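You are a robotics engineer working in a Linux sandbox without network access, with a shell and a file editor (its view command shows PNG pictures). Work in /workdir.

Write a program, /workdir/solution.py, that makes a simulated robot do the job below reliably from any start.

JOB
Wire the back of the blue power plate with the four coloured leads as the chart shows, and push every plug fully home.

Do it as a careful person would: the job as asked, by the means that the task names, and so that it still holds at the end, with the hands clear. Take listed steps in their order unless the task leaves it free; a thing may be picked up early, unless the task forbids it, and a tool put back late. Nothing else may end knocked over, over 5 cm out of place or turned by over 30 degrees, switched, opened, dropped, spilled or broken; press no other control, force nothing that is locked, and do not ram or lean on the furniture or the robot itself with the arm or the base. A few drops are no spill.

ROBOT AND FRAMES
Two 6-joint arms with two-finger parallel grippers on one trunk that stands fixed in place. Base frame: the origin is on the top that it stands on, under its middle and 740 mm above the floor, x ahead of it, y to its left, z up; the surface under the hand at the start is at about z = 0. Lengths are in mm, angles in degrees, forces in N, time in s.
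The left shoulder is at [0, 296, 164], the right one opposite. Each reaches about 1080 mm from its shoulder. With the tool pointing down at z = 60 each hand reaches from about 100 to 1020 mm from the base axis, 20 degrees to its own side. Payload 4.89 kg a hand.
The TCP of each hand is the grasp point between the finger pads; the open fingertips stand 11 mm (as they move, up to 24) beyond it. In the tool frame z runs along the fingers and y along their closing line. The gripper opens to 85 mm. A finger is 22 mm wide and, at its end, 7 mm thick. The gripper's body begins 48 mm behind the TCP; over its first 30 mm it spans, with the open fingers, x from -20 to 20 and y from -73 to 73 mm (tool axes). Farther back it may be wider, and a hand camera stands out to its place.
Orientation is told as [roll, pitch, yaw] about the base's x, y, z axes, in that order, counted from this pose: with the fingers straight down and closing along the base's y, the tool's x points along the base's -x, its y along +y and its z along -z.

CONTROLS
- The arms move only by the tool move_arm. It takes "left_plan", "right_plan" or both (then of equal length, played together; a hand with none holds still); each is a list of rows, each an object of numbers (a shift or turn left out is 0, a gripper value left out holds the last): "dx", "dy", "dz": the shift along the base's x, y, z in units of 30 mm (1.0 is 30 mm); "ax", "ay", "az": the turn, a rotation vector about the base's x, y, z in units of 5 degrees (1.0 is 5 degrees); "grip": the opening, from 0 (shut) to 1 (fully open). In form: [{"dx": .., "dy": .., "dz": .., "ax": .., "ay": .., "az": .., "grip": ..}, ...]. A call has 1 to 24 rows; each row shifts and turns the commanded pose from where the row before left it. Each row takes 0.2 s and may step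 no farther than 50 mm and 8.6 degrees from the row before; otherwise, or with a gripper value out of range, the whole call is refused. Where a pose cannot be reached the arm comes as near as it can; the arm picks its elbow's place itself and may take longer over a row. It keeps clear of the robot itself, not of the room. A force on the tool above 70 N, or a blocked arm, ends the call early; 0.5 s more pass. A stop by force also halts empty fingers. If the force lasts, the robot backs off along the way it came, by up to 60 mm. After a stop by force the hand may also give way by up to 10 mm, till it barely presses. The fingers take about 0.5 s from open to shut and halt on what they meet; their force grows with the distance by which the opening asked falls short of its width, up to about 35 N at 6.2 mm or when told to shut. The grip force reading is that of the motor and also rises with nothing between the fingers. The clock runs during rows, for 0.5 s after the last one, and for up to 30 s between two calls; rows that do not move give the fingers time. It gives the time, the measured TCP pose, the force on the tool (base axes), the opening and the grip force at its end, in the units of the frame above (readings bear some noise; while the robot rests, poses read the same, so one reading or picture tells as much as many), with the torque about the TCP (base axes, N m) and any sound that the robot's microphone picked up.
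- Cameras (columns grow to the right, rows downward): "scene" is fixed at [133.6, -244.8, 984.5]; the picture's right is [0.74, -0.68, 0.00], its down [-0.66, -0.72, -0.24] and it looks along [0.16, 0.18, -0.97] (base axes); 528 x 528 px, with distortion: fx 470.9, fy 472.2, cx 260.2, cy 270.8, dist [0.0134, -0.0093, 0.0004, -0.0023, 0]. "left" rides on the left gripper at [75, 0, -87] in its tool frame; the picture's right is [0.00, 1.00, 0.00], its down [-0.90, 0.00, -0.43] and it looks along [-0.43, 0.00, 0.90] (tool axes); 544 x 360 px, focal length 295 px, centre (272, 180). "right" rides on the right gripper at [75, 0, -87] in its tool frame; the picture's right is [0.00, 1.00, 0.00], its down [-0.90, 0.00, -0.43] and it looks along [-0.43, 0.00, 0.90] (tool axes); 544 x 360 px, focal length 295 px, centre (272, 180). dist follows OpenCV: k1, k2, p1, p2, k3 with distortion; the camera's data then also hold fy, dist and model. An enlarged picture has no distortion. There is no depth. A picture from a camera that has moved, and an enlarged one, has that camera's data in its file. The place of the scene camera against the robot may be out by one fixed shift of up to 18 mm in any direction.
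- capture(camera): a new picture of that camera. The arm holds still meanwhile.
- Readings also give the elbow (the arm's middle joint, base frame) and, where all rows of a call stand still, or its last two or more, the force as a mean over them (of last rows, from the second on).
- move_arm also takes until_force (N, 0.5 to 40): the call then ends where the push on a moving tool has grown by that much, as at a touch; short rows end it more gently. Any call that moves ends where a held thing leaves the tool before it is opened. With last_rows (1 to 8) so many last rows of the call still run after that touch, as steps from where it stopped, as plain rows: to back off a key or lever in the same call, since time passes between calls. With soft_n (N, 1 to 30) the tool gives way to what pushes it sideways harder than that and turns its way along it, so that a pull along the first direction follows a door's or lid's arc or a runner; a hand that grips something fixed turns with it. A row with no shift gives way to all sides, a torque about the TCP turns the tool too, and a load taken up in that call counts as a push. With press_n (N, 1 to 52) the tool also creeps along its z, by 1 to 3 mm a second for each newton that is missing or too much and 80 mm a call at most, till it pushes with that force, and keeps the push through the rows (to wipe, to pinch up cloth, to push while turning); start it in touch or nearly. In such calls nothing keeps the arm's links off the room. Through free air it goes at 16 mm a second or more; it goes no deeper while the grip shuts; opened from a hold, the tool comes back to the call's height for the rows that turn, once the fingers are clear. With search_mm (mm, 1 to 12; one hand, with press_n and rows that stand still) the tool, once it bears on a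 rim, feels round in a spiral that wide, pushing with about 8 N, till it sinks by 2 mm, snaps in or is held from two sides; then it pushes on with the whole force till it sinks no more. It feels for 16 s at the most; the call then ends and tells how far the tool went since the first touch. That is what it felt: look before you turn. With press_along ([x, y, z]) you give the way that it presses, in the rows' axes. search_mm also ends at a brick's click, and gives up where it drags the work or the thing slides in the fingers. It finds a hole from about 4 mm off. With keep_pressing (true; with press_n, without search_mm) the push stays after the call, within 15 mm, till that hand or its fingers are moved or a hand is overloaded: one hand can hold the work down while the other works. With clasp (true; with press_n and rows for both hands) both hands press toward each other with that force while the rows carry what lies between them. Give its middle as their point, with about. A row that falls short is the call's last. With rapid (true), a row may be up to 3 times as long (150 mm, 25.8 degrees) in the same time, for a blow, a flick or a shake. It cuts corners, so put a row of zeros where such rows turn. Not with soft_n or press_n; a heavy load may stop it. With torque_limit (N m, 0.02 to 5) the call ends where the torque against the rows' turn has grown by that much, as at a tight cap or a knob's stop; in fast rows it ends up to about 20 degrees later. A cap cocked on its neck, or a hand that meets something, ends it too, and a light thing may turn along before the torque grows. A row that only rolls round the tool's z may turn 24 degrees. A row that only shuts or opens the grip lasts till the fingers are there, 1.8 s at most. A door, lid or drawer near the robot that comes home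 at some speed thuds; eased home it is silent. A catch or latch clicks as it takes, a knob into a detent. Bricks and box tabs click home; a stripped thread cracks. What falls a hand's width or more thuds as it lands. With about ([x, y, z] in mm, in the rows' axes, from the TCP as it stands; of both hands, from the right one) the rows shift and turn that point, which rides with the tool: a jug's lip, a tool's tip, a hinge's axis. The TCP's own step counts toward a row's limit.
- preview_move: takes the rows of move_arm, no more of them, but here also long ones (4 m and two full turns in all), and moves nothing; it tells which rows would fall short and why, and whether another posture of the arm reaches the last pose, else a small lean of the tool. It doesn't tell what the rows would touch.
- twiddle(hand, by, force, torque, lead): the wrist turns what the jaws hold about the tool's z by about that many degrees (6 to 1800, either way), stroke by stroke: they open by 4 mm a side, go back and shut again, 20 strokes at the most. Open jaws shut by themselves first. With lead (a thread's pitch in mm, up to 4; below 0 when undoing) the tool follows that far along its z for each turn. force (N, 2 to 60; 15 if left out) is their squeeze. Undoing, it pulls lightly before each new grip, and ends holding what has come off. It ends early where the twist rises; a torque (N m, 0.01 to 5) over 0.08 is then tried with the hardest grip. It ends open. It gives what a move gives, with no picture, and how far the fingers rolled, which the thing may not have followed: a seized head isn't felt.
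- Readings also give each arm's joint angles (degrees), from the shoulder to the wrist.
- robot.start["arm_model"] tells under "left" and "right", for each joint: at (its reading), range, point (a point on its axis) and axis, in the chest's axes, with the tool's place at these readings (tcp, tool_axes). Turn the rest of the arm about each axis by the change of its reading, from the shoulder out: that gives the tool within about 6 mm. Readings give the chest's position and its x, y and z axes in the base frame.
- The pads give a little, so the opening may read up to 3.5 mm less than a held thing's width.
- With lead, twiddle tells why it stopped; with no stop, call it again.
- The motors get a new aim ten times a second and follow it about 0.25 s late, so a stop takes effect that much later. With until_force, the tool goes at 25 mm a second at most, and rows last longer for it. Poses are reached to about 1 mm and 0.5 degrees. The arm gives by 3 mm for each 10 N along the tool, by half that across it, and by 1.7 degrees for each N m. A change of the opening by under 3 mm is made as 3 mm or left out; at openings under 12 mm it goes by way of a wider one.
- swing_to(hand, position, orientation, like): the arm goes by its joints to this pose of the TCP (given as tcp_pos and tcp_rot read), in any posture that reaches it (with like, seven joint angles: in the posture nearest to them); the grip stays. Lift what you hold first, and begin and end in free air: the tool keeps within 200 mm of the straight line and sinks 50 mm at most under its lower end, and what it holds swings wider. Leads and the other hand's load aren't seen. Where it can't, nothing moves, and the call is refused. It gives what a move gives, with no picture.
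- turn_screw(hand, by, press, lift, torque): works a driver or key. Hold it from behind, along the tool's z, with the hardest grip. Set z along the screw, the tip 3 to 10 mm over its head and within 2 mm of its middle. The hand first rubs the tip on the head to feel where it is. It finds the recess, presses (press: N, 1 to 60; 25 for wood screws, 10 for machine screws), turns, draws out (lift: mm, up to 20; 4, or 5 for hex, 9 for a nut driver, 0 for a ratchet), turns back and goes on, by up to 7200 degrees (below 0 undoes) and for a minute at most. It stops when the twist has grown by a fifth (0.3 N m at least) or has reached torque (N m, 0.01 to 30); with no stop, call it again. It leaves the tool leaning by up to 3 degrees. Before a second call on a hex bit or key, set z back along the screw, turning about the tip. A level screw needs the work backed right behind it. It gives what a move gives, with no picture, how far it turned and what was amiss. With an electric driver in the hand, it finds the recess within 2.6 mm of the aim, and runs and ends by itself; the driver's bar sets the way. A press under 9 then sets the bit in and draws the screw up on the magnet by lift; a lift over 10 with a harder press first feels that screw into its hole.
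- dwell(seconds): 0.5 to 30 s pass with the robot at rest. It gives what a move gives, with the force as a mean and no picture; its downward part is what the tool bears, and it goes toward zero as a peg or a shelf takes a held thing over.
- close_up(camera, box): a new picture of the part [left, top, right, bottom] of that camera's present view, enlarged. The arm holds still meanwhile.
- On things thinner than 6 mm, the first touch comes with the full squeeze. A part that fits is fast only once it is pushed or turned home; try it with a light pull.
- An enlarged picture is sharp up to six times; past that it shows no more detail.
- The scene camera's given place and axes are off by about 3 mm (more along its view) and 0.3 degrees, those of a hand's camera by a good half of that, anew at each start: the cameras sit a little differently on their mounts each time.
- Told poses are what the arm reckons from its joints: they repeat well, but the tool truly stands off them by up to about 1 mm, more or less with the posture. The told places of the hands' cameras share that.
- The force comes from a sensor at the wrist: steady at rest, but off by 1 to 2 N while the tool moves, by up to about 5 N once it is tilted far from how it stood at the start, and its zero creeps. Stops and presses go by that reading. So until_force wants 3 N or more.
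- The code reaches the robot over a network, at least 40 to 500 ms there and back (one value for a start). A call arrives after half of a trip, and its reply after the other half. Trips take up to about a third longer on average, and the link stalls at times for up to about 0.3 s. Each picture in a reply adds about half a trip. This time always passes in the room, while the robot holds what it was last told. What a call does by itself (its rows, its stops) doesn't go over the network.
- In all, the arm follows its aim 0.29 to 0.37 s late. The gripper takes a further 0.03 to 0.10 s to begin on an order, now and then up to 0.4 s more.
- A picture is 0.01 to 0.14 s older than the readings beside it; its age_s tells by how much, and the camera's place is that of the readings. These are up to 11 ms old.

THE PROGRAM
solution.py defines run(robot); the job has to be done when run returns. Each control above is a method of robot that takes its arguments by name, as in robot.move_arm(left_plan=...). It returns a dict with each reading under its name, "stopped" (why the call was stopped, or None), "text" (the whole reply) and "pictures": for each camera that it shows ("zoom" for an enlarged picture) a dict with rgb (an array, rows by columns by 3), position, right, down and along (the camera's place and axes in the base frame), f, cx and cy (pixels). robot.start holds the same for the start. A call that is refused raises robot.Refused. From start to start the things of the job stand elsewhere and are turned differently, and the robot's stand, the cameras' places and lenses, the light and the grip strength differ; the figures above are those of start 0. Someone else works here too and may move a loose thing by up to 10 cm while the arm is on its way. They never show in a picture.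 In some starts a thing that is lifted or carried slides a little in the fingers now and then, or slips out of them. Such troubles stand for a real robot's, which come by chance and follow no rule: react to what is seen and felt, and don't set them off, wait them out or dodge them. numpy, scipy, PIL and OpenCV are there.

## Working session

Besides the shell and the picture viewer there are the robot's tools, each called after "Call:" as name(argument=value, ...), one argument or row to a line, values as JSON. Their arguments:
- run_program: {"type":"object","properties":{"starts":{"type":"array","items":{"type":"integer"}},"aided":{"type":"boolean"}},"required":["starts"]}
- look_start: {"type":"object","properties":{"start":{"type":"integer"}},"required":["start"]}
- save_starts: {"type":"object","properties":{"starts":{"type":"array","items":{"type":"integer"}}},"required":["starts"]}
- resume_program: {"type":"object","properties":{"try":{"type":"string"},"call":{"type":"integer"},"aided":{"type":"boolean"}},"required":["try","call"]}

Start 0 reads:
clock: 0.0
left_tcp_pos: [560.5, 32.0, 357.4]
left_tcp_rot: [-0.1, -0.1, 0.1]
left_ft_force: [0.0, 0.0, 0.0]
left_ft_torque: [0.0, 0.0, 0.0]
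left_opening: 85.0
left_grasp_force: 0.1
left_joint angles: [25.6, 17.5, 0.0, 68.2, 85.8, 90.0, 25.7]
left_elbow: [172.0, 358.8, 569.1]
right_tcp_pos: [385.2, -464.0, 253.2]
right_tcp_rot: [0.0, 0.1, 0.0]
right_ft_force: [0.0, 0.0, 0.0]
right_ft_torque: [0.0, 0.0, 0.0]
right_opening: 85.0
right_grasp_force: 0.1
right_joint angles: [-31.8, -26.4, 0.0, 123.6, 97.2, 90.0, -31.8]
right_elbow: [-97.1, -314.1, 544.8]
chest position: [0.0, 0.0, 164.0]
chest axes: [[1.0, 0.0, 0.0], [0.0, 1.0, 0.0], [0.0, 0.0, 1.0]]
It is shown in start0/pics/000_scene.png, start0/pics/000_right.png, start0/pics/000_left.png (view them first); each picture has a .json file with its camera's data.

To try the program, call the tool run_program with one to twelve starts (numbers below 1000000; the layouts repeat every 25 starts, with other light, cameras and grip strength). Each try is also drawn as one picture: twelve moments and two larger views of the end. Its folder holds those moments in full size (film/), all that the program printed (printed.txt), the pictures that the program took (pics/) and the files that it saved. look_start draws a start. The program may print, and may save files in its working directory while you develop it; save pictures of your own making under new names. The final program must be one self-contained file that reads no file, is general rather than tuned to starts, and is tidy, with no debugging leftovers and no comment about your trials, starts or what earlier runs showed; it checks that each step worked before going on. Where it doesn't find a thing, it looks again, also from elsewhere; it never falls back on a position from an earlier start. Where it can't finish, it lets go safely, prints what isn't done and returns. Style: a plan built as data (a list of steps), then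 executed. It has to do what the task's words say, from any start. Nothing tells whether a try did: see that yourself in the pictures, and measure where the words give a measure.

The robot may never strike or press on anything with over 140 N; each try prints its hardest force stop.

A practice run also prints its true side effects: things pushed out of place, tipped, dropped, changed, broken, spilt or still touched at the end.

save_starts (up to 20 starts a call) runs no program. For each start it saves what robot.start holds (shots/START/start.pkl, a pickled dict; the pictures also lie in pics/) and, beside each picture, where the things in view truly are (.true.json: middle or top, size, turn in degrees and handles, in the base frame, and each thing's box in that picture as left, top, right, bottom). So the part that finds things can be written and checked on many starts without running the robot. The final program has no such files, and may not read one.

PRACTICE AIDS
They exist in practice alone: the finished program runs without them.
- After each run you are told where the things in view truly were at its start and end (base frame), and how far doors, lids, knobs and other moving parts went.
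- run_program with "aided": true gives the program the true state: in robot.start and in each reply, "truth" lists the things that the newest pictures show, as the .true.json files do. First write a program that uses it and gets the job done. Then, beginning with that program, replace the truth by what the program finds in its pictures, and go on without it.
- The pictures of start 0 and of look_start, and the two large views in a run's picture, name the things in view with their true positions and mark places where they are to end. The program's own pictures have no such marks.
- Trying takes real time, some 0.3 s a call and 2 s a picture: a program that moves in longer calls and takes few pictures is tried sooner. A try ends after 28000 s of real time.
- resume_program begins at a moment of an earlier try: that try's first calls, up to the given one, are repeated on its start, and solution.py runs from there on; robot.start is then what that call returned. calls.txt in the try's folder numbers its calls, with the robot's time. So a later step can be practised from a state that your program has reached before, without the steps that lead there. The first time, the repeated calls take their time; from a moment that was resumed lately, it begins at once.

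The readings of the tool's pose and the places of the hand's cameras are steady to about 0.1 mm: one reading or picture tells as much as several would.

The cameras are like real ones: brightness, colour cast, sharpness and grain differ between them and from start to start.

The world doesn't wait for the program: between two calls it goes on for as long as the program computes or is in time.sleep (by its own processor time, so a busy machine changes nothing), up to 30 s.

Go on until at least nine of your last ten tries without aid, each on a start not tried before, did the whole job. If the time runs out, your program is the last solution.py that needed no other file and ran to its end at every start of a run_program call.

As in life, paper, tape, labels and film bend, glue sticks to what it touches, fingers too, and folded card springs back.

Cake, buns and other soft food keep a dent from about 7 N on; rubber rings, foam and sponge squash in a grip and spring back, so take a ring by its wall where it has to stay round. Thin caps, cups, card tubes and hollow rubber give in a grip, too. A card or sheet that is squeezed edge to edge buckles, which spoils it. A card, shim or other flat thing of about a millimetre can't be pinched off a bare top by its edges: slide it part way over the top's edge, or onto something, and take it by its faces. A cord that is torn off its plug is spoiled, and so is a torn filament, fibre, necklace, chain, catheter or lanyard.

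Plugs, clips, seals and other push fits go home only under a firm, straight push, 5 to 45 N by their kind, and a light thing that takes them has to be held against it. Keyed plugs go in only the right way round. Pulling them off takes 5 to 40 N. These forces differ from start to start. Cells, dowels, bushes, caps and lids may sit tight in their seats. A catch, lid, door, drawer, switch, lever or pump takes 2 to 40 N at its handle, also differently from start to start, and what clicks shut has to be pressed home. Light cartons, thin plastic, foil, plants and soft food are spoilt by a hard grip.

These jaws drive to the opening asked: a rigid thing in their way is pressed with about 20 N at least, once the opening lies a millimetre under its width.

```bash
cd /workdir; ls -laR . | head -50; cat start0/pics/*.json
```

```text
.:
total 16
drwxr-xr-x  4 agent agent 4096 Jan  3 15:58 .
drwxr-xr-x 22 root  root  4096 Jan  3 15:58 ..
drwxr-xr-x  2 agent agent 4096 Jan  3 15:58 pics
drwxr-xr-x  3 agent agent 4096 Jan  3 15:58 start0

./pics:
total 8
drwxr-xr-x 2 agent agent 4096 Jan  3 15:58 .
drwxr-xr-x 4 agent agent 4096 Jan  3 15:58 ..

./start0:
total 12
drwxr-xr-x 3 agent agent 4096 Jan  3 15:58 .
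drwxr-xr-x 4 agent agent 4096 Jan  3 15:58 ..
drwxr-xr-x 2 agent agent 4096 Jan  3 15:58 pics

./start0/pics:
total 1044
drwxr-xr-x 2 agent agent   4096 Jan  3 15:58 .
drwxr-xr-x 3 agent agent   4096 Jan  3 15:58 ..
-rw-r--r-- 1 agent agent    190 Jan  1  1970 000_left.json
-rw-r--r-- 1 agent agent 281706 Jan  1  1970 000_left.png
-rw-r--r-- 1 agent agent    195 Jan  1  1970 000_right.json
-rw-r--r-- 1 agent agent 270729 Jan  1  1970 000_right.png
-rw-r--r-- 1 agent agent    274 Jan  1  1970 000_scene.json
-rw-r--r-- 1 agent agent 487885 Jan  1  1970 000_scene.png
{"position": [485.9, 32.0, 444.6], "right": [-0.0022, 1.0, -0.0021], "down": [0.902, 0.0029, 0.4319], "along": [0.4319, -0.001, -0.902], "f": 295.1, "cx": 272.0, "cy": 180.0, "age_s": 0.019}{"position": [310.1, -463.6, 341.3], "right": [0.0007, 1.0, -0.0007], "down": [0.9032, -0.0003, 0.4292], "along": [0.4292, -0.0008, -0.9032], "f": 295.1, "cx": 272.0, "cy": 180.0, "age_s": 0.035}{"position": [133.6, -244.8, 984.5], "right": [0.7367, -0.6762, 0.0], "down": [-0.6566, -0.7154, -0.2391], "along": [0.1616, 0.1761, -0.971], "f": 470.9, "cx": 260.2, "cy": 270.8, "fy": 472.2, "dist": [0.0134, -0.0093, 0.0004, -0.0023, 0], "model": "radial", "age_s": 0.023}
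```

View /workdir/start0/pics/000_scene.png

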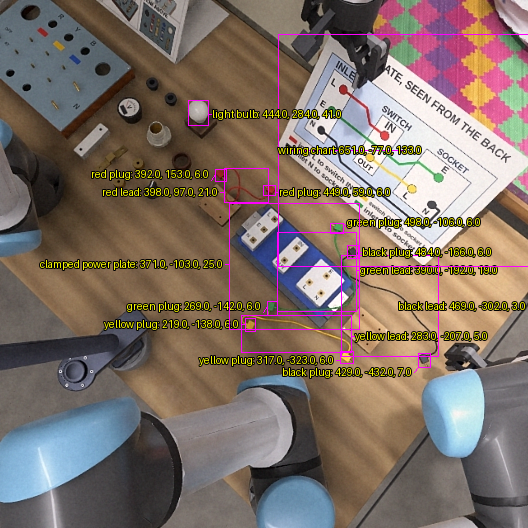

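View /workdir/start0/pics/000_left.png

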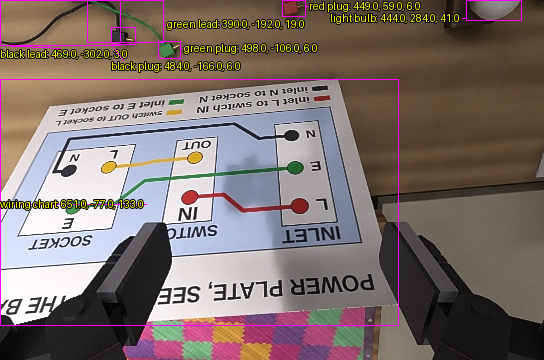

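View /workdir/start0/pics/000_right.png

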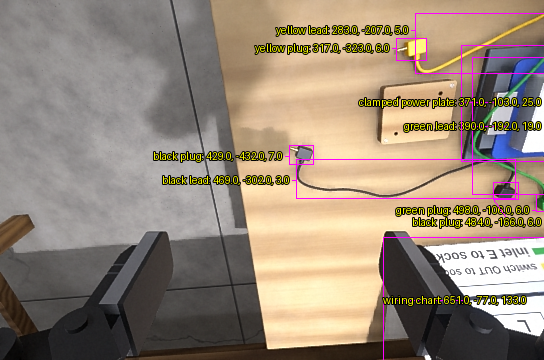

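Call:
save_starts(
  starts=[0,1,2,3,4,5,6,7,8,9,10,11,12,13,14,15,16,17,18,19],
)

```text
shots/0: start.pkl, pics/000_scene.true.json, pics/000_right.true.json, pics/000_left.true.json
shots/1: start.pkl, pics/000_scene.true.json, pics/000_right.true.json, pics/000_left.true.json
shots/2: start.pkl, pics/000_scene.true.json, pics/000_right.true.json, pics/000_left.true.json
shots/3: start.pkl, pics/000_scene.true.json, pics/000_right.true.json, pics/000_left.true.json
shots/4: start.pkl, pics/000_scene.true.json, pics/000_right.true.json, pics/000_left.true.json
shots/5: start.pkl, pics/000_scene.true.json, pics/000_right.true.json, pics/000_left.true.json
shots/6: start.pkl, pics/000_scene.true.json, pics/000_right.true.json, pics/000_left.true.json
shots/7: start.pkl, pics/000_scene.true.json, pics/000_right.true.json, pics/000_left.true.json
shots/8: start.pkl, pics/000_scene.true.json, pics/000_right.true.json, pics/000_left.true.json
shots/9: start.pkl, pics/000_scene.true.json, pics/000_right.true.json, pics/000_left.true.json
shots/10: start.pkl, pics/000_scene.true.json, pics/000_right.true.json, pics/000_left.true.json
shots/11: start.pkl, pics/000_scene.true.json, pics/000_right.true.json, pics/000_left.true.json
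shots/12: start.pkl, pics/000_scene.true.json, pics/000_right.true.json, pics/000_left.true.json
shots/13: start.pkl, pics/000_scene.true.json, pics/000_right.true.json, pics/000_left.true.json
shots/14: start.pkl, pics/000_scene.true.json, pics/000_right.true.json, pics/000_left.true.json
shots/15: start.pkl, pics/000_scene.true.json, pics/000_right.true.json, pics/000_left.true.json
shots/16: start.pkl, pics/000_scene.true.json, pics/000_right.true.json, pics/000_left.true.json
shots/17: start.pkl, pics/000_scene.true.json, pics/000_right.true.json, pics/000_left.true.json
shots/18: start.pkl, pics/000_scene.true.json, pics/000_right.true.json, pics/000_left.true.json
shots/19: start.pkl, pics/000_scene.true.json, pics/000_right.true.json, pics/000_left.true.json
```

```bash
cd /workdir; nproc; free -g; python3 -c "
import sys, numpy, scipy, cv2, PIL; print(sys.version, numpy.__version__, scipy.__version__, cv2.__version__, PIL.__version__)"; pip list 2>/dev/null | head -50; which gcc g++ cc
```

```text
2
               total        used        free      shared  buff/cache   available
Mem:               3           0           3           0           0           3
Swap:              0           0           0
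3.13.15 (main, Aug  5 2026, 12:25:43) [GCC 15.3.0] 2.3.5 1.16.1 4.12.0 12.3.0which: no gcc in (/usr/local/sbin:/usr/local/bin:/usr/sbin:/usr/bin:/sbin:/bin)
which: no g++ in (/usr/local/sbin:/usr/local/bin:/usr/sbin:/usr/bin:/sbin:/bin)
which: no cc in (/usr/local/sbin:/usr/local/bin:/usr/sbin:/usr/bin:/sbin:/bin)
```

```bash
cd /workdir; ls -R shots/0; python3 -c "
import json,pickle
for c in ['scene','left']:
  d=json.load(open('shots/0/pics/000_%s.true.json'%c))
  print(json.dumps(d)[:5000]); print()
s=pickle.load(open('shots/0/start.pkl','rb'))
for k,v in s.items():
  if k!='pictures': print(k,v)
print({k:{a:(b if a!='rgb' else b.shape) for a,b in v.items()} for k,v in s['pictures'].items()})
"
```

```text
shots/0:
pics
start.pkl

shots/0/pics:
000_left.json
000_left.png
000_left.true.json
000_right.json
000_right.png
000_right.true.json
000_scene.json
000_scene.png
000_scene.true.json
{"time_s": 0.0, "things": [{"name": "red lead", "centre": [398.0, 97.0, 21.0], "corners": [[356.0, 90.0, 34.0], [436.0, 50.0, 6.0], [423.0, 145.0, 7.0], [403.0, 159.0, 6.0]], "top_z": 50.0, "box": [224, 168, 268, 202]}, {"name": "red plug", "centre": [449.0, 59.0, 6.0], "size": [12.0, 14.0, 28.0], "yaw": 16.0, "tilt": 90, "foot_top_z": [0.0, 12.0], "box": [263, 185, 275, 195]}, {"name": "red plug", "centre": [392.0, 153.0, 6.0], "size": [12.0, 14.0, 28.0], "yaw": 3.0, "tilt": 90, "foot_top_z": [0.0, 12.0], "box": [215, 169, 226, 181]}, {"name": "green lead", "centre": [390.0, -192.0, 19.0], "corners": [[279.0, -148.0, 7.0], [359.0, -229.0, 35.0], [425.0, -231.0, 18.0], [490.0, -116.0, 6.0]], "top_z": 35.0, "box": [277, 232, 356, 311]}, {"name": "green plug", "centre": [269.0, -142.0, 6.0], "size": [12.0, 14.0, 28.0], "yaw": 120.0, "tilt": 90, "foot_top_z": [0.0, 13.0], "box": [267, 301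, 277, 315]}, {"name": "green plug", "centre": [498.0, -106.0, 6.0], "size": [12.0, 14.0, 28.0], "yaw": -138.0, "tilt": 90, "foot_top_z": [0.0, 12.0], "box": [330, 223, 343, 233]}, {"name": "yellow lead", "centre": [283.0, -207.0, 5.0], "corners": [[208.0, -123.0, 6.0], [326.0, -315.0, 6.0], [339.0, -303.0, 6.0], [217.0, -117.0, 9.0]], "top_z": 9.0, "box": [241, 315, 351, 352]}, {"name": "yellow plug", "centre": [317.0, -323.0, 6.0], "size": [12.0, 14.0, 28.0], "yaw": 31.0, "tilt": 90, "foot_top_z": [0.0, 12.0], "box": [340, 351, 353, 363]}, {"name": "yellow plug", "centre": [219.0, -138.0, 6.0], "size": [12.0, 14.0, 28.0], "yaw": 122.0, "tilt": 90, "foot_top_z": [0.0, 12.0], "box": [245, 318, 255, 331]}, {"name": "black lead", "centre": [469.0, -302.0, 3.0], "corners": [[441.0, -430.0, 7.0], [470.0, -429.0, 5.0], [472.0, -171.0, 7.0], [447.0, -174.0, 5.0]], "top_z": 8.0, "box": [341, 255, 438, 356]}, {"name": "black plug", "centre": [484.0, -166.0, 6.0], "size": [12.0, 14.0, 28.0], "yaw": 1.0, "tilt": 89, "foot_top_z": [0.0, 13.0], "box": [347, 245, 358, 258]}, {"name": "black plug", "centre": [429.0, -432.0, 7.0], "size": [12.0, 14.0, 28.0], "yaw": 162.0, "tilt": 90, "foot_top_z": [0.0, 13.0], "box": [418, 353, 430, 367]}, {"name": "wiring chart", "centre": [651.0, -77.0, 133.0], "size": [420.0, 193.0, 265.0], "yaw": -85.0, "tilt": 0, "foot_top_z": [0.0, 265.0], "box": [278, 34, 530, 266]}, {"name": "clamped power plate", "centre": [371.0, -103.0, 25.0], "size": [270.0, 124.0, 50.0], "yaw": -87.0, "tilt": 0, "foot_top_z": [0.0, 50.0], "box": [229, 203, 359, 329]}, {"name": "light bulb", "centre": [444.0, 284.0, 41.0], "size": [45.0, 45.0, 74.0], "yaw": -84.0, "tilt": 0, "foot_top_z": [4.0, 78.0], "box": [188, 100, 208, 125]}]}

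{"time_s": 0.0, "things": [{"name": "red lead", "centre": [398.0, 97.0, 21.0], "corners": [[356.0, 90.0, 34.0], [436.0, 50.0, 6.0], [423.0, 145.0, 7.0], [403.0, 159.0, 6.0]], "top_z": 50.0}, {"name": "red plug", "centre": [449.0, 59.0, 6.0], "size": [12.0, 14.0, 28.0], "yaw": 16.0, "tilt": 90, "foot_top_z": [0.0, 12.0], "box": [282, 0, 305, 16]}, {"name": "red plug", "centre": [392.0, 153.0, 6.0], "size": [12.0, 14.0, 28.0], "yaw": 3.0, "tilt": 90, "foot_top_z": [0.0, 12.0]}, {"name": "green lead", "centre": [390.0, -192.0, 19.0], "corners": [[279.0, -148.0, 7.0], [359.0, -229.0, 35.0], [425.0, -231.0, 18.0], [490.0, -116.0, 6.0]], "top_z": 35.0, "box": [87, 0, 163, 42]}, {"name": "green plug", "centre": [269.0, -142.0, 6.0], "size": [12.0, 14.0, 28.0], "yaw": 120.0, "tilt": 90, "foot_top_z": [0.0, 13.0]}, {"name": "green plug", "centre": [498.0, -106.0, 6.0], "size": [12.0, 14.0, 28.0], "yaw": -138.0, "tilt": 90, "foot_top_z": [0.0, 12.0], "box": [158, 41, 180, 58]}, {"name": "yellow lead", "centre": [283.0, -207.0, 5.0], "corners": [[208.0, -123.0, 6.0], [326.0, -315.0, 6.0], [339.0, -303.0, 6.0], [217.0, -117.0, 9.0]], "top_z": 9.0}, {"name": "yellow plug", "centre": [317.0, -323.0, 6.0], "size": [12.0, 14.0, 28.0], "yaw": 31.0, "tilt": 90, "foot_top_z": [0.0, 12.0]}, {"name": "yellow plug", "centre": [219.0, -138.0, 6.0], "size": [12.0, 14.0, 28.0], "yaw": 122.0, "tilt": 90, "foot_top_z": [0.0, 12.0]}, {"name": "black lead", "centre": [469.0, -302.0, 3.0], "corners": [[441.0, -430.0, 7.0], [470.0, -429.0, 5.0], [472.0, -171.0, 7.0], [447.0, -174.0, 5.0]], "top_z": 8.0, "box": [0, 0, 120, 45]}, {"name": "black plug", "centre": [484.0, -166.0, 6.0], "size": [12.0, 14.0, 28.0], "yaw": 1.0, "tilt": 89, "foot_top_z": [0.0, 13.0], "box": [111, 27, 135, 44]}, {"name": "black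 plug", "centre": [429.0, -432.0, 7.0], "size": [12.0, 14.0, 28.0], "yaw": 162.0, "tilt": 90, "foot_top_z": [0.0, 13.0]}, {"name": "wiring chart", "centre": [651.0, -77.0, 133.0], "size": [420.0, 193.0, 265.0], "yaw": -85.0, "tilt": 0, "foot_top_z": [0.0, 265.0], "box": [0, 79, 398, 325]}, {"name": "clamped power plate", "centre": [371.0, -103.0, 25.0], "size": [270.0, 124.0, 50.0], "yaw": -87.0, "tilt": 0, "foot_top_z": [0.0, 50.0]}, {"name": "light bulb", "centre": [444.0, 284.0, 41.0], "size": [45.0, 45.0, 74.0], "yaw": -84.0, "tilt": 0, "foot_top_z": [4.0, 78.0], "box": [466, 0, 521, 20]}]}

stopped None
text clock: 0.0
left_tcp_pos: [560.5, 32.0, 357.4]
left_tcp_rot: [-0.1, -0.1, 0.1]
left_ft_force: [0.0, 0.0, 0.0]
left_ft_torque: [0.0, 0.0, 0.0]
left_opening: 85.0
left_grasp_force: 0.1
left_joint angles: [25.6, 17.5, 0.0, 68.2, 85.8, 90.0, 25.7]
left_elbow: [172.0, 358.8, 569.1]
right_tcp_pos: [385.2, -464.0, 253.2]
right_tcp_rot: [0.0, 0.1, 0.0]
right_ft_force: [0.0, 0.0, 0.0]
right_ft_torque: [0.0, 0.0, 0.0]
right_opening: 85.0
right_grasp_force: 0.1
right_joint angles: [-31.8, -26.4, 0.0, 123.6, 97.2, 90.0, -31.8]
right_elbow: [-97.1, -314.1, 544.8]
chest position: [0.0, 0.0, 164.0]
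chest axes: [[1.0, 0.0, 0.0], [0.0, 1.0, 0.0], [0.0, 0.0, 1.0]]
clock 0.0
left_tcp_pos [560.5, 32.0, 357.4]
left_tcp_rot [-0.1, -0.1, 0.1]
left_ft_force [0.0, 0.0, 0.0]
left_ft_torque [0.0, 0.0, 0.0]
left_opening 85.0
left_grasp_force 0.1
left_joint angles [25.6, 17.5, 0.0, 68.2, 85.8, 90.0, 25.7]
left_elbow [172.0, 358.8, 569.1]
right_tcp_pos [385.2, -464.0, 253.2]
right_tcp_rot [0.0, 0.1, 0.0]
right_ft_force [0.0, 0.0, 0.0]
right_ft_torque [0.0, 0.0, 0.0]
right_opening 85.0
right_grasp_force 0.1
right_joint angles [-31.8, -26.4, 0.0, 123.6, 97.2, 90.0, -31.8]
right_elbow [-97.1, -314.1, 544.8]
chest position [0.0, 0.0, 164.0]
chest axes [[1.0, 0.0, 0.0], [0.0, 1.0, 0.0], [0.0, 0.0, 1.0]]
arm_model {'left': {'at': [25.56, 17.46, 0.0, 68.17, 85.76, 90.0, 25.71], 'range': [[-170.0, 170.0], [-95.0, 112.0], [0.0, 0.0], [2.0, 164.0], [-66.0, 273.0], [-170.0, 170.0], [-175.0, 175.0]], 'point': [[60.0, 420.0, 0.0], [0.5, 295.5, 0.0], [0.5, 295.5, 0.0], [172.0, 358.7, 405.4], [524.6, 190.0, 435.3], [469.8, 75.4, 435.3], [560.2, 32.2, 335.6]], 'axis': [[0.0, 0.0, -1.0], [0.4315, 0.9021, 0.0], [0.0, 0.0, 0.0], [0.4315, 0.9021, 0.0], [-0.4315, -0.9021, 0.0], [0.9021, -0.4315, 0.0023], [-0.0021, 0.001, 1.0]], 'slides': [False, False, False, False, False, False, False], 'tcp': [560.5, 32.0, 193.5], 'tool_axes': [[-1.0, -0.0026, -0.0021], [-0.0026, 1.0, -0.001], [0.0021, -0.001, -1.0]]}, 'right': {'at': [-31.79, -26.42, 0.0, 123.63, 97.15, 90.01, -31.77], 'range': [[-170.0, 170.0], [-95.0, 112.0], [0.0, 0.0], [2.0, 164.0], [-66.0, 273.0], [-170.0, 170.0], [-175.0, 175.0]], 'point': [[60.0, -420.0, 0.0], [132.7, -302.7, 0.0], [132.7, -302.7, 0.0], [-97.1, -314.4, 380.6], [233.5, -519.3, 331.4], [300.4, -411.3, 331.4], [385.3, -464.0, 231.3]], 'axis': [[0.0, 0.0, 1.0], [0.5267, 0.85, 0.0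], [0.0, 0.0, 0.0], [0.5267, 0.85, 0.0], [-0.5267, -0.85, 0.0], [-0.85, 0.5267, 0.001], [-0.001, 0.0004, -1.0]], 'slides': [False, False, False, False, False, False, False], 'tcp': [385.2, -463.9, 89.3], 'tool_axes': [[-1.0, 0.0003, 0.001], [0.0003, 1.0, 0.0004], [-0.001, 0.0004, -1.0]]}}
{'scene': {'position': array([ 133.6, -244.8,  984.5]), 'right': array([ 0.7367, -0.6762,  0.    ]), 'down': array([-0.6566, -0.7154, -0.2391]), 'along': array([ 0.1616,  0.1761, -0.971 ]), 'f': 470.9, 'cx': 260.2, 'cy': 270.8, 'fy': 472.2, 'dist': array([ 0.0134, -0.0093,  0.0004, -0.0023,  0.    ]), 'model': 'radial', 'age_s': 0.023, 'rgb': (528, 528, 3)}, 'right': {'position': array([ 310.1, -463.6,  341.3]), 'right': array([ 7.e-04,  1.e+00, -7.e-04]), 'down': array([ 9.032e-01, -3.000e-04,  4.292e-01]), 'along': array([ 4.292e-01, -8.000e-04, -9.032e-01]), 'f': 295.1, 'cx': 272.0, 'cy': 180.0, 'age_s': 0.035, 'rgb': (360, 544, 3)}, 'left': {'position': array([485.9,  32. , 444.6]), 'right': array([-0.0022,  1.    , -0.0021]), 'down': array([0.902 , 0.0029, 0.4319]), 'along': array([ 0.4319, -0.001 , -0.902 ]), 'f': 295.1, 'cx': 272.0, 'cy': 180.0, 'age_s': 0.019, 'rgb': (360, 544, 3)}}
```

Call:
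save_starts(
  starts=[20,21,22,23,24],
)

```text
shots/20: start.pkl, pics/000_scene.true.json, pics/000_right.true.json, pics/000_left.true.json
shots/21: start.pkl, pics/000_scene.true.json, pics/000_right.true.json, pics/000_left.true.json
shots/22: start.pkl, pics/000_scene.true.json, pics/000_right.true.json, pics/000_left.true.json
shots/23: start.pkl, pics/000_scene.true.json, pics/000_right.true.json, pics/000_left.true.json
shots/24: start.pkl, pics/000_scene.true.json, pics/000_right.true.json, pics/000_left.true.json
```

```bash
cd /workdir; mkdir -p v; python3 -c "
import pickle,numpy as np,cv2
from PIL import Image
for g in range(5):
  ims=[]
  for i in range(g*6,min(25,g*6+6)):
    s=pickle.load(open(f'shots/{i}/start.pkl','rb'))
    im=s['pictures']['scene']['rgb'].copy()
    cv2.putText(im,str(i),(5,25),0,0.9,(255,255,0),2)
    ims.append(im)
  while len(ims)<6: ims.append(np.zeros_like(ims[0]))
  Image.fromarray(np.vstack([np.hstack(ims[:3]),np.hstack(ims[3:])])).save(f'v/sc{g}.png')
"
python3 -c "
import json,pickle
for i in range(25):
  d=json.load(open(f'shots/{i}/pics/000_scene.true.json'))
  s=pickle.load(open(f'shots/{i}/start.pkl','rb'))
  print(i,s['left_tcp_pos'],s['right_tcp_pos'],s['pictures']['scene']['position'],s['chest position'],s['arm_model']['left']['point'][0])
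  for t in d['things']:
    if 'lead' in t['name']: continue
    print('    ',t['name'],t['centre'],t.get('size') if 'plug' not in t['name'] else '',t.get('yaw'),t.get('tilt'),t.get('foot_top_z'))
" > v/truth.txt; grep -v plug v/truth.txt
```

```text
0 [560.5, 32.0, 357.4] [385.2, -464.0, 253.2] [ 133.6 -244.8  984.5] [0.0, 0.0, 164.0] [60.0, 420.0, 0.0]
     wiring chart [651.0, -77.0, 133.0] [420.0, 193.0, 265.0] -85.0 0 [0.0, 265.0]
     clamped power plate [371.0, -103.0, 25.0] [270.0, 124.0, 50.0] -87.0 0 [0.0, 50.0]
     light bulb [444.0, 284.0, 41.0] [45.0, 45.0, 74.0] -84.0 0 [4.0, 78.0]
1 [578.5, 267.2, 291.8] [500.4, -253.2, 255.3] [ -38.7 -331.  1290.4] [0.0, 0.1, 163.9] [60.0, 420.0, 0.0]
     wiring chart [631.0, 48.0, 133.0] [420.0, 193.0, 265.0] -81.0 0 [0.0, 265.0]
     light bulb [404.0, 393.0, 41.0] [45.0, 45.0, 74.0] -80.0 0 [4.0, 78.0]
     clamped power plate [349.0, 3.0, 25.0] [270.0, 124.0, 50.0] -80.0 0 [0.0, 50.0]
     shade ring [311.0, 341.0, 8.0] [43.0, 43.0, 16.0] -80.0 0 [0.0, 16.0]
2 [384.8, -53.1, 321.0] [496.7, -481.8, 327.4] [  -60.5 -1042.7   892.2] [-0.3, 0.1, 163.9] [60.0, 420.0, 0.0]
     clamped power plate [374.0, -183.0, 25.0] [270.0, 124.0, 50.0] -85.0 0 [0.0, 50.0]
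     shade ring [367.0, 157.0, 8.0] [43.0, 43.0, 16.0] -85.0 0 [0.0, 16.0]
     light bulb [463.0, 200.0, 41.0] [45.0, 45.0, 74.0] -85.0 0 [4.0, 78.0]
     selector knob [273.0, 150.0, 11.0] [34.0, 36.0, 22.0] -60.0 0 [0.0, 22.0]
3 [557.0, 65.8, 259.5] [560.3, -559.7, 300.1] [105.1 703.1 399.9] [-0.1, 0.2, 164.1] [60.0, 420.0, 0.0]
     wiring chart [567.0, -154.0, 133.0] [420.0, 193.0, 265.0] -100.0 0 [0.0, 265.0]
     light bulb [450.0, 248.0, 41.0] [45.0, 45.0, 74.0] -98.0 0 [4.0, 78.0]
     shade ring [346.0, 227.0, 8.0] [43.0, 43.0, 16.0] -98.0 0 [0.0, 16.0]
     cable bush [457.0, 338.0, 11.0] [27.0, 26.0, 22.0] -98.0 0 [0.0, 22.0]
4 [558.4, 51.2, 293.4] [585.2, -371.0, 266.2] [ 221.3 -797.4  662.2] [-0.1, -0.2, 164.1] [60.0, 420.0, 0.0]
     wiring chart [658.0, -33.0, 133.0] [420.0, 193.0, 265.0] -82.0 0 [0.0, 265.0]
     clamped power plate [390.0, -91.0, 25.0] [270.0, 124.0, 50.0] -85.0 0 [0.0, 50.0]
     light bulb [450.0, 306.0, 41.0] [45.0, 45.0, 74.0] -84.0 0 [4.0, 78.0]
     shade ring [354.0, 260.0, 8.0] [43.0, 43.0, 16.0] -84.0 0 [0.0, 16.0]
5 [558.4, 53.2, 275.1] [526.5, -367.2, 278.9] [   -4.4 -1034.2   880.9] [-0.0, 0.0, 164.1] [60.0, 420.0, 0.0]
     wiring chart [629.0, -46.0, 133.0] [420.0, 193.0, 265.0] -82.0 0 [0.0, 265.0]
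     clamped power plate [343.0, -85.0, 25.0] [270.0, 124.0, 50.0] -82.0 0 [0.0, 50.0]
     light bulb [410.0, 303.0, 41.0] [45.0, 45.0, 74.0] -82.0 0 [4.0, 78.0]
     shade ring [316.0, 254.0, 8.0] [43.0, 43.0, 16.0] -82.0 0 [0.0, 16.0]
6 [548.3, 120.4, 291.1] [494.2, -474.8, 306.9] [ -138.3 -1051.8   836.8] [-0.2, -0.1, 163.9] [60.0, 420.0, 0.0]
     wiring chart [635.0, -84.0, 133.0] [420.0, 193.0, 265.0] -89.0 0 [0.0, 265.0]
     light bulb [456.0, 283.0, 41.0] [45.0, 45.0, 74.0] -88.0 0 [4.0, 78.0]
     shade ring [357.0, 243.0, 8.0] [43.0, 43.0, 16.0] -88.0 0 [0.0, 16.0]
     lamp holder [364.0, 324.0, 24.0] [54.0, 54.0, 47.0] -88.0 0 [0.0, 47.0]
     cable bush [447.0, 372.0, 11.0] [27.0, 26.0, 22.0] -88.0 0 [0.0, 22.0]
     clamped power plate [352.0, -97.0, 25.0] [270.0, 124.0, 50.0] -88.0 0 [0.0, 50.0]
7 [548.7, 118.2, 277.3] [591.2, -443.9, 269.2] [   59.3 -1182.6   823.9] [0.0, -0.0, 164.2] [60.0, 420.0, 0.0]
     wiring chart [631.0, -27.0, 133.0] [420.0, 193.0, 265.0] -81.0 0 [0.0, 265.0]
     light bulb [403.0, 322.0, 41.0] [45.0, 45.0, 74.0] -81.0 0 [4.0, 78.0]
     clamped power plate [345.0, -67.0, 25.0] [270.0, 124.0, 50.0] -81.0 0 [0.0, 50.0]
     shade ring [310.0, 271.0, 8.0] [43.0, 43.0, 16.0] -81.0 0 [0.0, 16.0]
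     lamp holder [307.0, 352.0, 24.0] [54.0, 54.0, 47.0] -81.0 0 [0.0, 47.0]
8 [611.2, 135.5, 261.4] [493.5, -414.6, 276.6] [ -40.  -689.2  715.8] [0.1, -0.1, 164.0] [60.0, 420.0, 0.0]
     light bulb [493.0, 264.0, 41.0] [45.0, 45.0, 74.0] -97.0 0 [4.0, 78.0]
     wiring chart [621.0, -115.0, 133.0] [420.0, 193.0, 265.0] -98.0 0 [0.0, 265.0]
     cable bush [499.0, 354.0, 11.0] [27.0, 26.0, 22.0] -97.0 0 [0.0, 22.0]
     shade ring [390.0, 240.0, 8.0] [43.0, 43.0, 16.0] -97.0 0 [0.0, 16.0]
     lamp holder [409.0, 319.0, 24.0] [54.0, 54.0, 47.0] -97.0 0 [0.0, 47.0]
9 [554.5, 83.9, 358.4] [523.6, -369.2, 283.9] [264.1 606.5 594.2] [0.2, 0.1, 164.0] [60.0, 420.0, 0.0]
     wiring chart [610.0, -78.0, 133.0] [420.0, 193.0, 265.0] -100.0 0 [0.0, 265.0]
     light bulb [490.0, 266.0, 41.0] [45.0, 45.0, 74.0] -98.0 0 [4.0, 78.0]
     clamped power plate [366.0, -108.0, 25.0] [270.0, 124.0, 50.0] -106.0 0 [0.0, 50.0]
     shade ring [386.0, 245.0, 8.0] [43.0, 43.0, 16.0] -98.0 0 [0.0, 16.0]
10 [387.3, -27.6, 334.4] [351.7, -891.8, 337.0] [ -268.8 -1201.8   384.4] [-0.1, 0.1, 163.9] [60.0, 420.0, 0.0]
     light bulb [451.0, -91.0, 41.0] [45.0, 45.0, 74.0] -96.0 0 [4.0, 78.0]
     lamp holder [366.0, -37.0, 24.0] [54.0, 54.0, 47.0] -96.0 0 [0.0, 47.0]
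     voltmeter [375.0, 53.0, 17.0] [54.0, 54.0, 34.0] -116.0 0 [0.0, 34.0]
     cable bush [455.0, -1.0, 11.0] [27.0, 26.0, 22.0] -96.0 0 [0.0, 22.0]
11 [546.4, 124.2, 340.0] [466.1, -384.0, 268.0] [ 53.1 125.3 955.8] [0.3, -0.1, 163.9] [60.0, 420.0, 0.0]
     light bulb [506.0, 260.0, 41.0] [45.0, 45.0, 74.0] -99.0 0 [4.0, 78.0]
     wiring chart [615.0, -119.0, 133.0] [420.0, 193.0, 265.0] -97.0 0 [0.0, 265.0]
     shade ring [402.0, 241.0, 8.0] [43.0, 43.0, 16.0] -99.0 0 [0.0, 16.0]
     lamp holder [425.0, 319.0, 24.0] [54.0, 54.0, 47.0] -99.0 0 [0.0, 47.0]
12 [548.1, 120.1, 332.8] [543.4, -471.1, 318.5] [139.7 372.3 911.7] [0.2, -0.1, 163.9] [60.0, 420.0, 0.0]
     wiring chart [644.0, -87.0, 133.0] [420.0, 193.0, 265.0] -92.0 0 [0.0, 265.0]
     light bulb [475.0, 284.0, 41.0] [45.0, 45.0, 74.0] -91.0 0 [4.0, 78.0]
     shade ring [374.0, 250.0, 8.0] [43.0, 43.0, 16.0] -91.0 0 [0.0, 16.0]
     cable bush [471.0, 374.0, 11.0] [27.0, 26.0, 22.0] -91.0 0 [0.0, 22.0]
     clamped power plate [336.0, -100.0, 25.0] [270.0, 124.0, 50.0] -92.0 0 [0.0, 50.0]
13 [598.6, -20.1, 278.4] [588.6, -464.9, 348.6] [  38.8  -75.2 1047.7] [0.0, -0.0, 163.9] [60.0, 420.0, 0.0]
     wiring chart [612.0, -125.0, 133.0] [420.0, 193.0, 265.0] -99.0 0 [0.0, 265.0]
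     light bulb [497.0, 232.0, 41.0] [45.0, 45.0, 74.0] -100.0 0 [4.0, 78.0]
     clamped power plate [316.0, -118.0, 25.0] [270.0, 124.0, 50.0] -100.0 0 [0.0, 50.0]
     shade ring [392.0, 214.0, 8.0] [43.0, 43.0, 16.0] -100.0 0 [0.0, 16.0]
14 [558.4, 50.1, 316.7] [514.4, -504.5, 321.7] [150.9 668.4 617.8] [0.0, -0.0, 164.0] [60.0, 420.0, 0.0]
     wiring chart [604.0, -140.0, 133.0] [420.0, 193.0, 265.0] -99.0 0 [0.0, 265.0]
     light bulb [491.0, 249.0, 41.0] [45.0, 45.0, 74.0] -99.0 0 [4.0, 78.0]
     shade ring [387.0, 230.0, 8.0] [43.0, 43.0, 16.0] -99.0 0 [0.0, 16.0]
     clamped power plate [314.0, -103.0, 25.0] [270.0, 124.0, 50.0] -99.0 0 [0.0, 50.0]
15 [560.9, 12.4, 307.6] [192.9, -785.1, 322.7] [ 27.7 561.7 428.1] [-0.0, 0.0, 164.0] [60.0, 420.0, 0.0]
     wiring chart [654.0, -158.0, 133.0] [420.0, 193.0, 265.0] -88.0 0 [0.0, 265.0]
     light bulb [468.0, 226.0, 41.0] [45.0, 45.0, 74.0] -89.0 0 [4.0, 78.0]
     clamped power plate [357.0, -152.0, 25.0] [270.0, 124.0, 50.0] -89.0 0 [0.0, 50.0]
     shade ring [369.0, 188.0, 8.0] [43.0, 43.0, 16.0] -89.0 0 [0.0, 16.0]
16 [541.1, 145.7, 305.2] [544.3, -423.5, 283.1] [  4.9 120.3 990.1] [-0.0, -0.2, 164.0] [60.0, 420.0, 0.0]
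     light bulb [484.0, 312.0, 41.0] [45.0, 45.0, 74.0] -91.0 0 [4.0, 78.0]
     wiring chart [643.0, -174.0, 133.0] [420.0, 193.0, 265.0] -92.0 0 [0.0, 265.0]
     shade ring [383.0, 279.0, 8.0] [43.0, 43.0, 16.0] -91.0 0 [0.0, 16.0]
     lamp holder [394.0, 358.0, 24.0] [54.0, 54.0, 47.0] -91.0 0 [0.0, 47.0]
17 [472.1, -44.3, 290.5] [349.3, -904.9, 300.1] [ -271.4 -1587.    520.6] [-0.1, -0.1, 164.0] [60.0, 420.0, 0.0]
     light bulb [459.0, -141.0, 41.0] [45.0, 45.0, 74.0] -90.0 0 [4.0, 78.0]
     cable bush [454.0, -51.0, 11.0] [27.0, 26.0, 22.0] -90.0 0 [0.0, 22.0]
     cable bush [454.0, 9.0, 11.0] [27.0, 26.0, 22.0] -90.0 0 [0.0, 22.0]
     voltmeter [369.0, -6.0, 17.0] [54.0, 54.0, 34.0] -110.0 0 [0.0, 34.0]
18 [620.8, 57.2, 271.6] [528.9, -424.5, 337.6] [ -52.2   27.5 1324. ] [-0.0, -0.0, 164.0] [60.0, 420.0, 0.0]
     wiring chart [610.0, -179.0, 133.0] [420.0, 193.0, 265.0] -92.0 0 [0.0, 265.0]
     light bulb [472.0, 237.0, 41.0] [45.0, 45.0, 74.0] -94.0 0 [4.0, 78.0]
     shade ring [369.0, 209.0, 8.0] [43.0, 43.0, 16.0] -94.0 0 [0.0, 16.0]
     cable bush [473.0, 327.0, 11.0] [27.0, 26.0, 22.0] -94.0 0 [0.0, 22.0]
19 [528.3, 188.7, 256.5] [660.1, -339.5, 272.3] [  28.1  -42.5 1035.6] [-0.0, 0.1, 163.9] [60.0, 420.0, 0.0]
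     wiring chart [613.0, 33.0, 133.0] [420.0, 193.0, 265.0] -86.0 0 [0.0, 265.0]
     light bulb [422.0, 349.0, 41.0] [45.0, 45.0, 74.0] -86.0 0 [4.0, 78.0]
     shade ring [325.0, 307.0, 8.0] [43.0, 43.0, 16.0] -86.0 0 [0.0, 16.0]
     cable bush [411.0, 438.0, 11.0] [27.0, 26.0, 22.0] -86.0 0 [0.0, 22.0]
20 [613.7, 204.1, 318.1] [558.3, -235.2, 347.9] [ 124.6 -701.5  581.4] [-0.1, 0.0, 164.1] [60.0, 420.0, 0.0]
     wiring chart [638.0, -49.0, 133.0] [420.0, 193.0, 265.0] -78.0 0 [0.0, 265.0]
     light bulb [389.0, 389.0, 41.0] [45.0, 45.0, 74.0] -79.0 0 [4.0, 78.0]
21 [383.6, -65.9, 324.9] [165.5, -805.7, 333.1] [203.7 524.  515.9] [-0.2, 0.2, 163.9] [60.0, 420.0, 0.0]
     clamped power plate [339.0, -194.0, 25.0] [270.0, 124.0, 50.0] -95.0 0 [0.0, 50.0]
     wiring chart [627.0, -222.0, 133.0] [420.0, 193.0, 265.0] -94.0 0 [0.0, 265.0]
     shade ring [390.0, 142.0, 8.0] [43.0, 43.0, 16.0] -95.0 0 [0.0, 16.0]
     light bulb [493.0, 168.0, 41.0] [45.0, 45.0, 74.0] -95.0 0 [4.0, 78.0]
22 [598.2, 152.7, 320.1] [483.9, -355.3, 334.4] [  77.2 -741.4  660.8] [-0.0, -0.1, 163.9] [60.0, 420.0, 0.0]
     light bulb [448.0, 299.0, 41.0] [45.0, 45.0, 74.0] -94.0 0 [4.0, 78.0]
     wiring chart [596.0, -105.0, 133.0] [420.0, 193.0, 265.0] -93.0 0 [0.0, 265.0]
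     cable bush [449.0, 389.0, 11.0] [27.0, 26.0, 22.0] -94.0 0 [0.0, 22.0]
     shade ring [346.0, 270.0, 8.0] [43.0, 43.0, 16.0] -94.0 0 [0.0, 16.0]
23 [472.9, -33.1, 266.1] [469.9, -506.7, 261.4] [ 20.4 490.6 605.2] [-0.0, 0.1, 164.0] [60.0, 420.0, 0.0]
     wiring chart [638.0, -107.0, 133.0] [420.0, 193.0, 265.0] -86.0 0 [0.0, 265.0]
     clamped power plate [347.0, -118.0, 25.0] [270.0, 124.0, 50.0] -85.0 0 [0.0, 50.0]
     light bulb [431.0, 266.0, 41.0] [45.0, 45.0, 74.0] -85.0 0 [4.0, 78.0]
     shade ring [335.0, 222.0, 8.0] [43.0, 43.0, 16.0] -85.0 0 [0.0, 16.0]
     selector knob [241.0, 214.0, 11.0] [34.0, 36.0, 22.0] -60.0 0 [0.0, 22.0]
     lamp holder [338.0, 303.0, 24.0] [54.0, 54.0, 47.0] -85.0 0 [0.0, 47.0]
24 [388.8, 4.3, 359.7] [522.3, -444.6, 258.3] [-82.8 224.  791.3] [-0.0, -0.1, 164.0] [60.0, 420.0, 0.0]
     wiring chart [662.0, -155.0, 133.0] [420.0, 193.0, 265.0] -85.0 0 [0.0, 265.0]
     clamped power plate [374.0, -146.0, 25.0] [270.0, 124.0, 50.0] -86.0 0 [0.0, 50.0]
     light bulb [457.0, 244.0, 41.0] [45.0, 45.0, 74.0] -85.0 0 [4.0, 78.0]
     shade ring [360.0, 201.0, 8.0] [43.0, 43.0, 16.0] -85.0 0 [0.0, 16.0]
```

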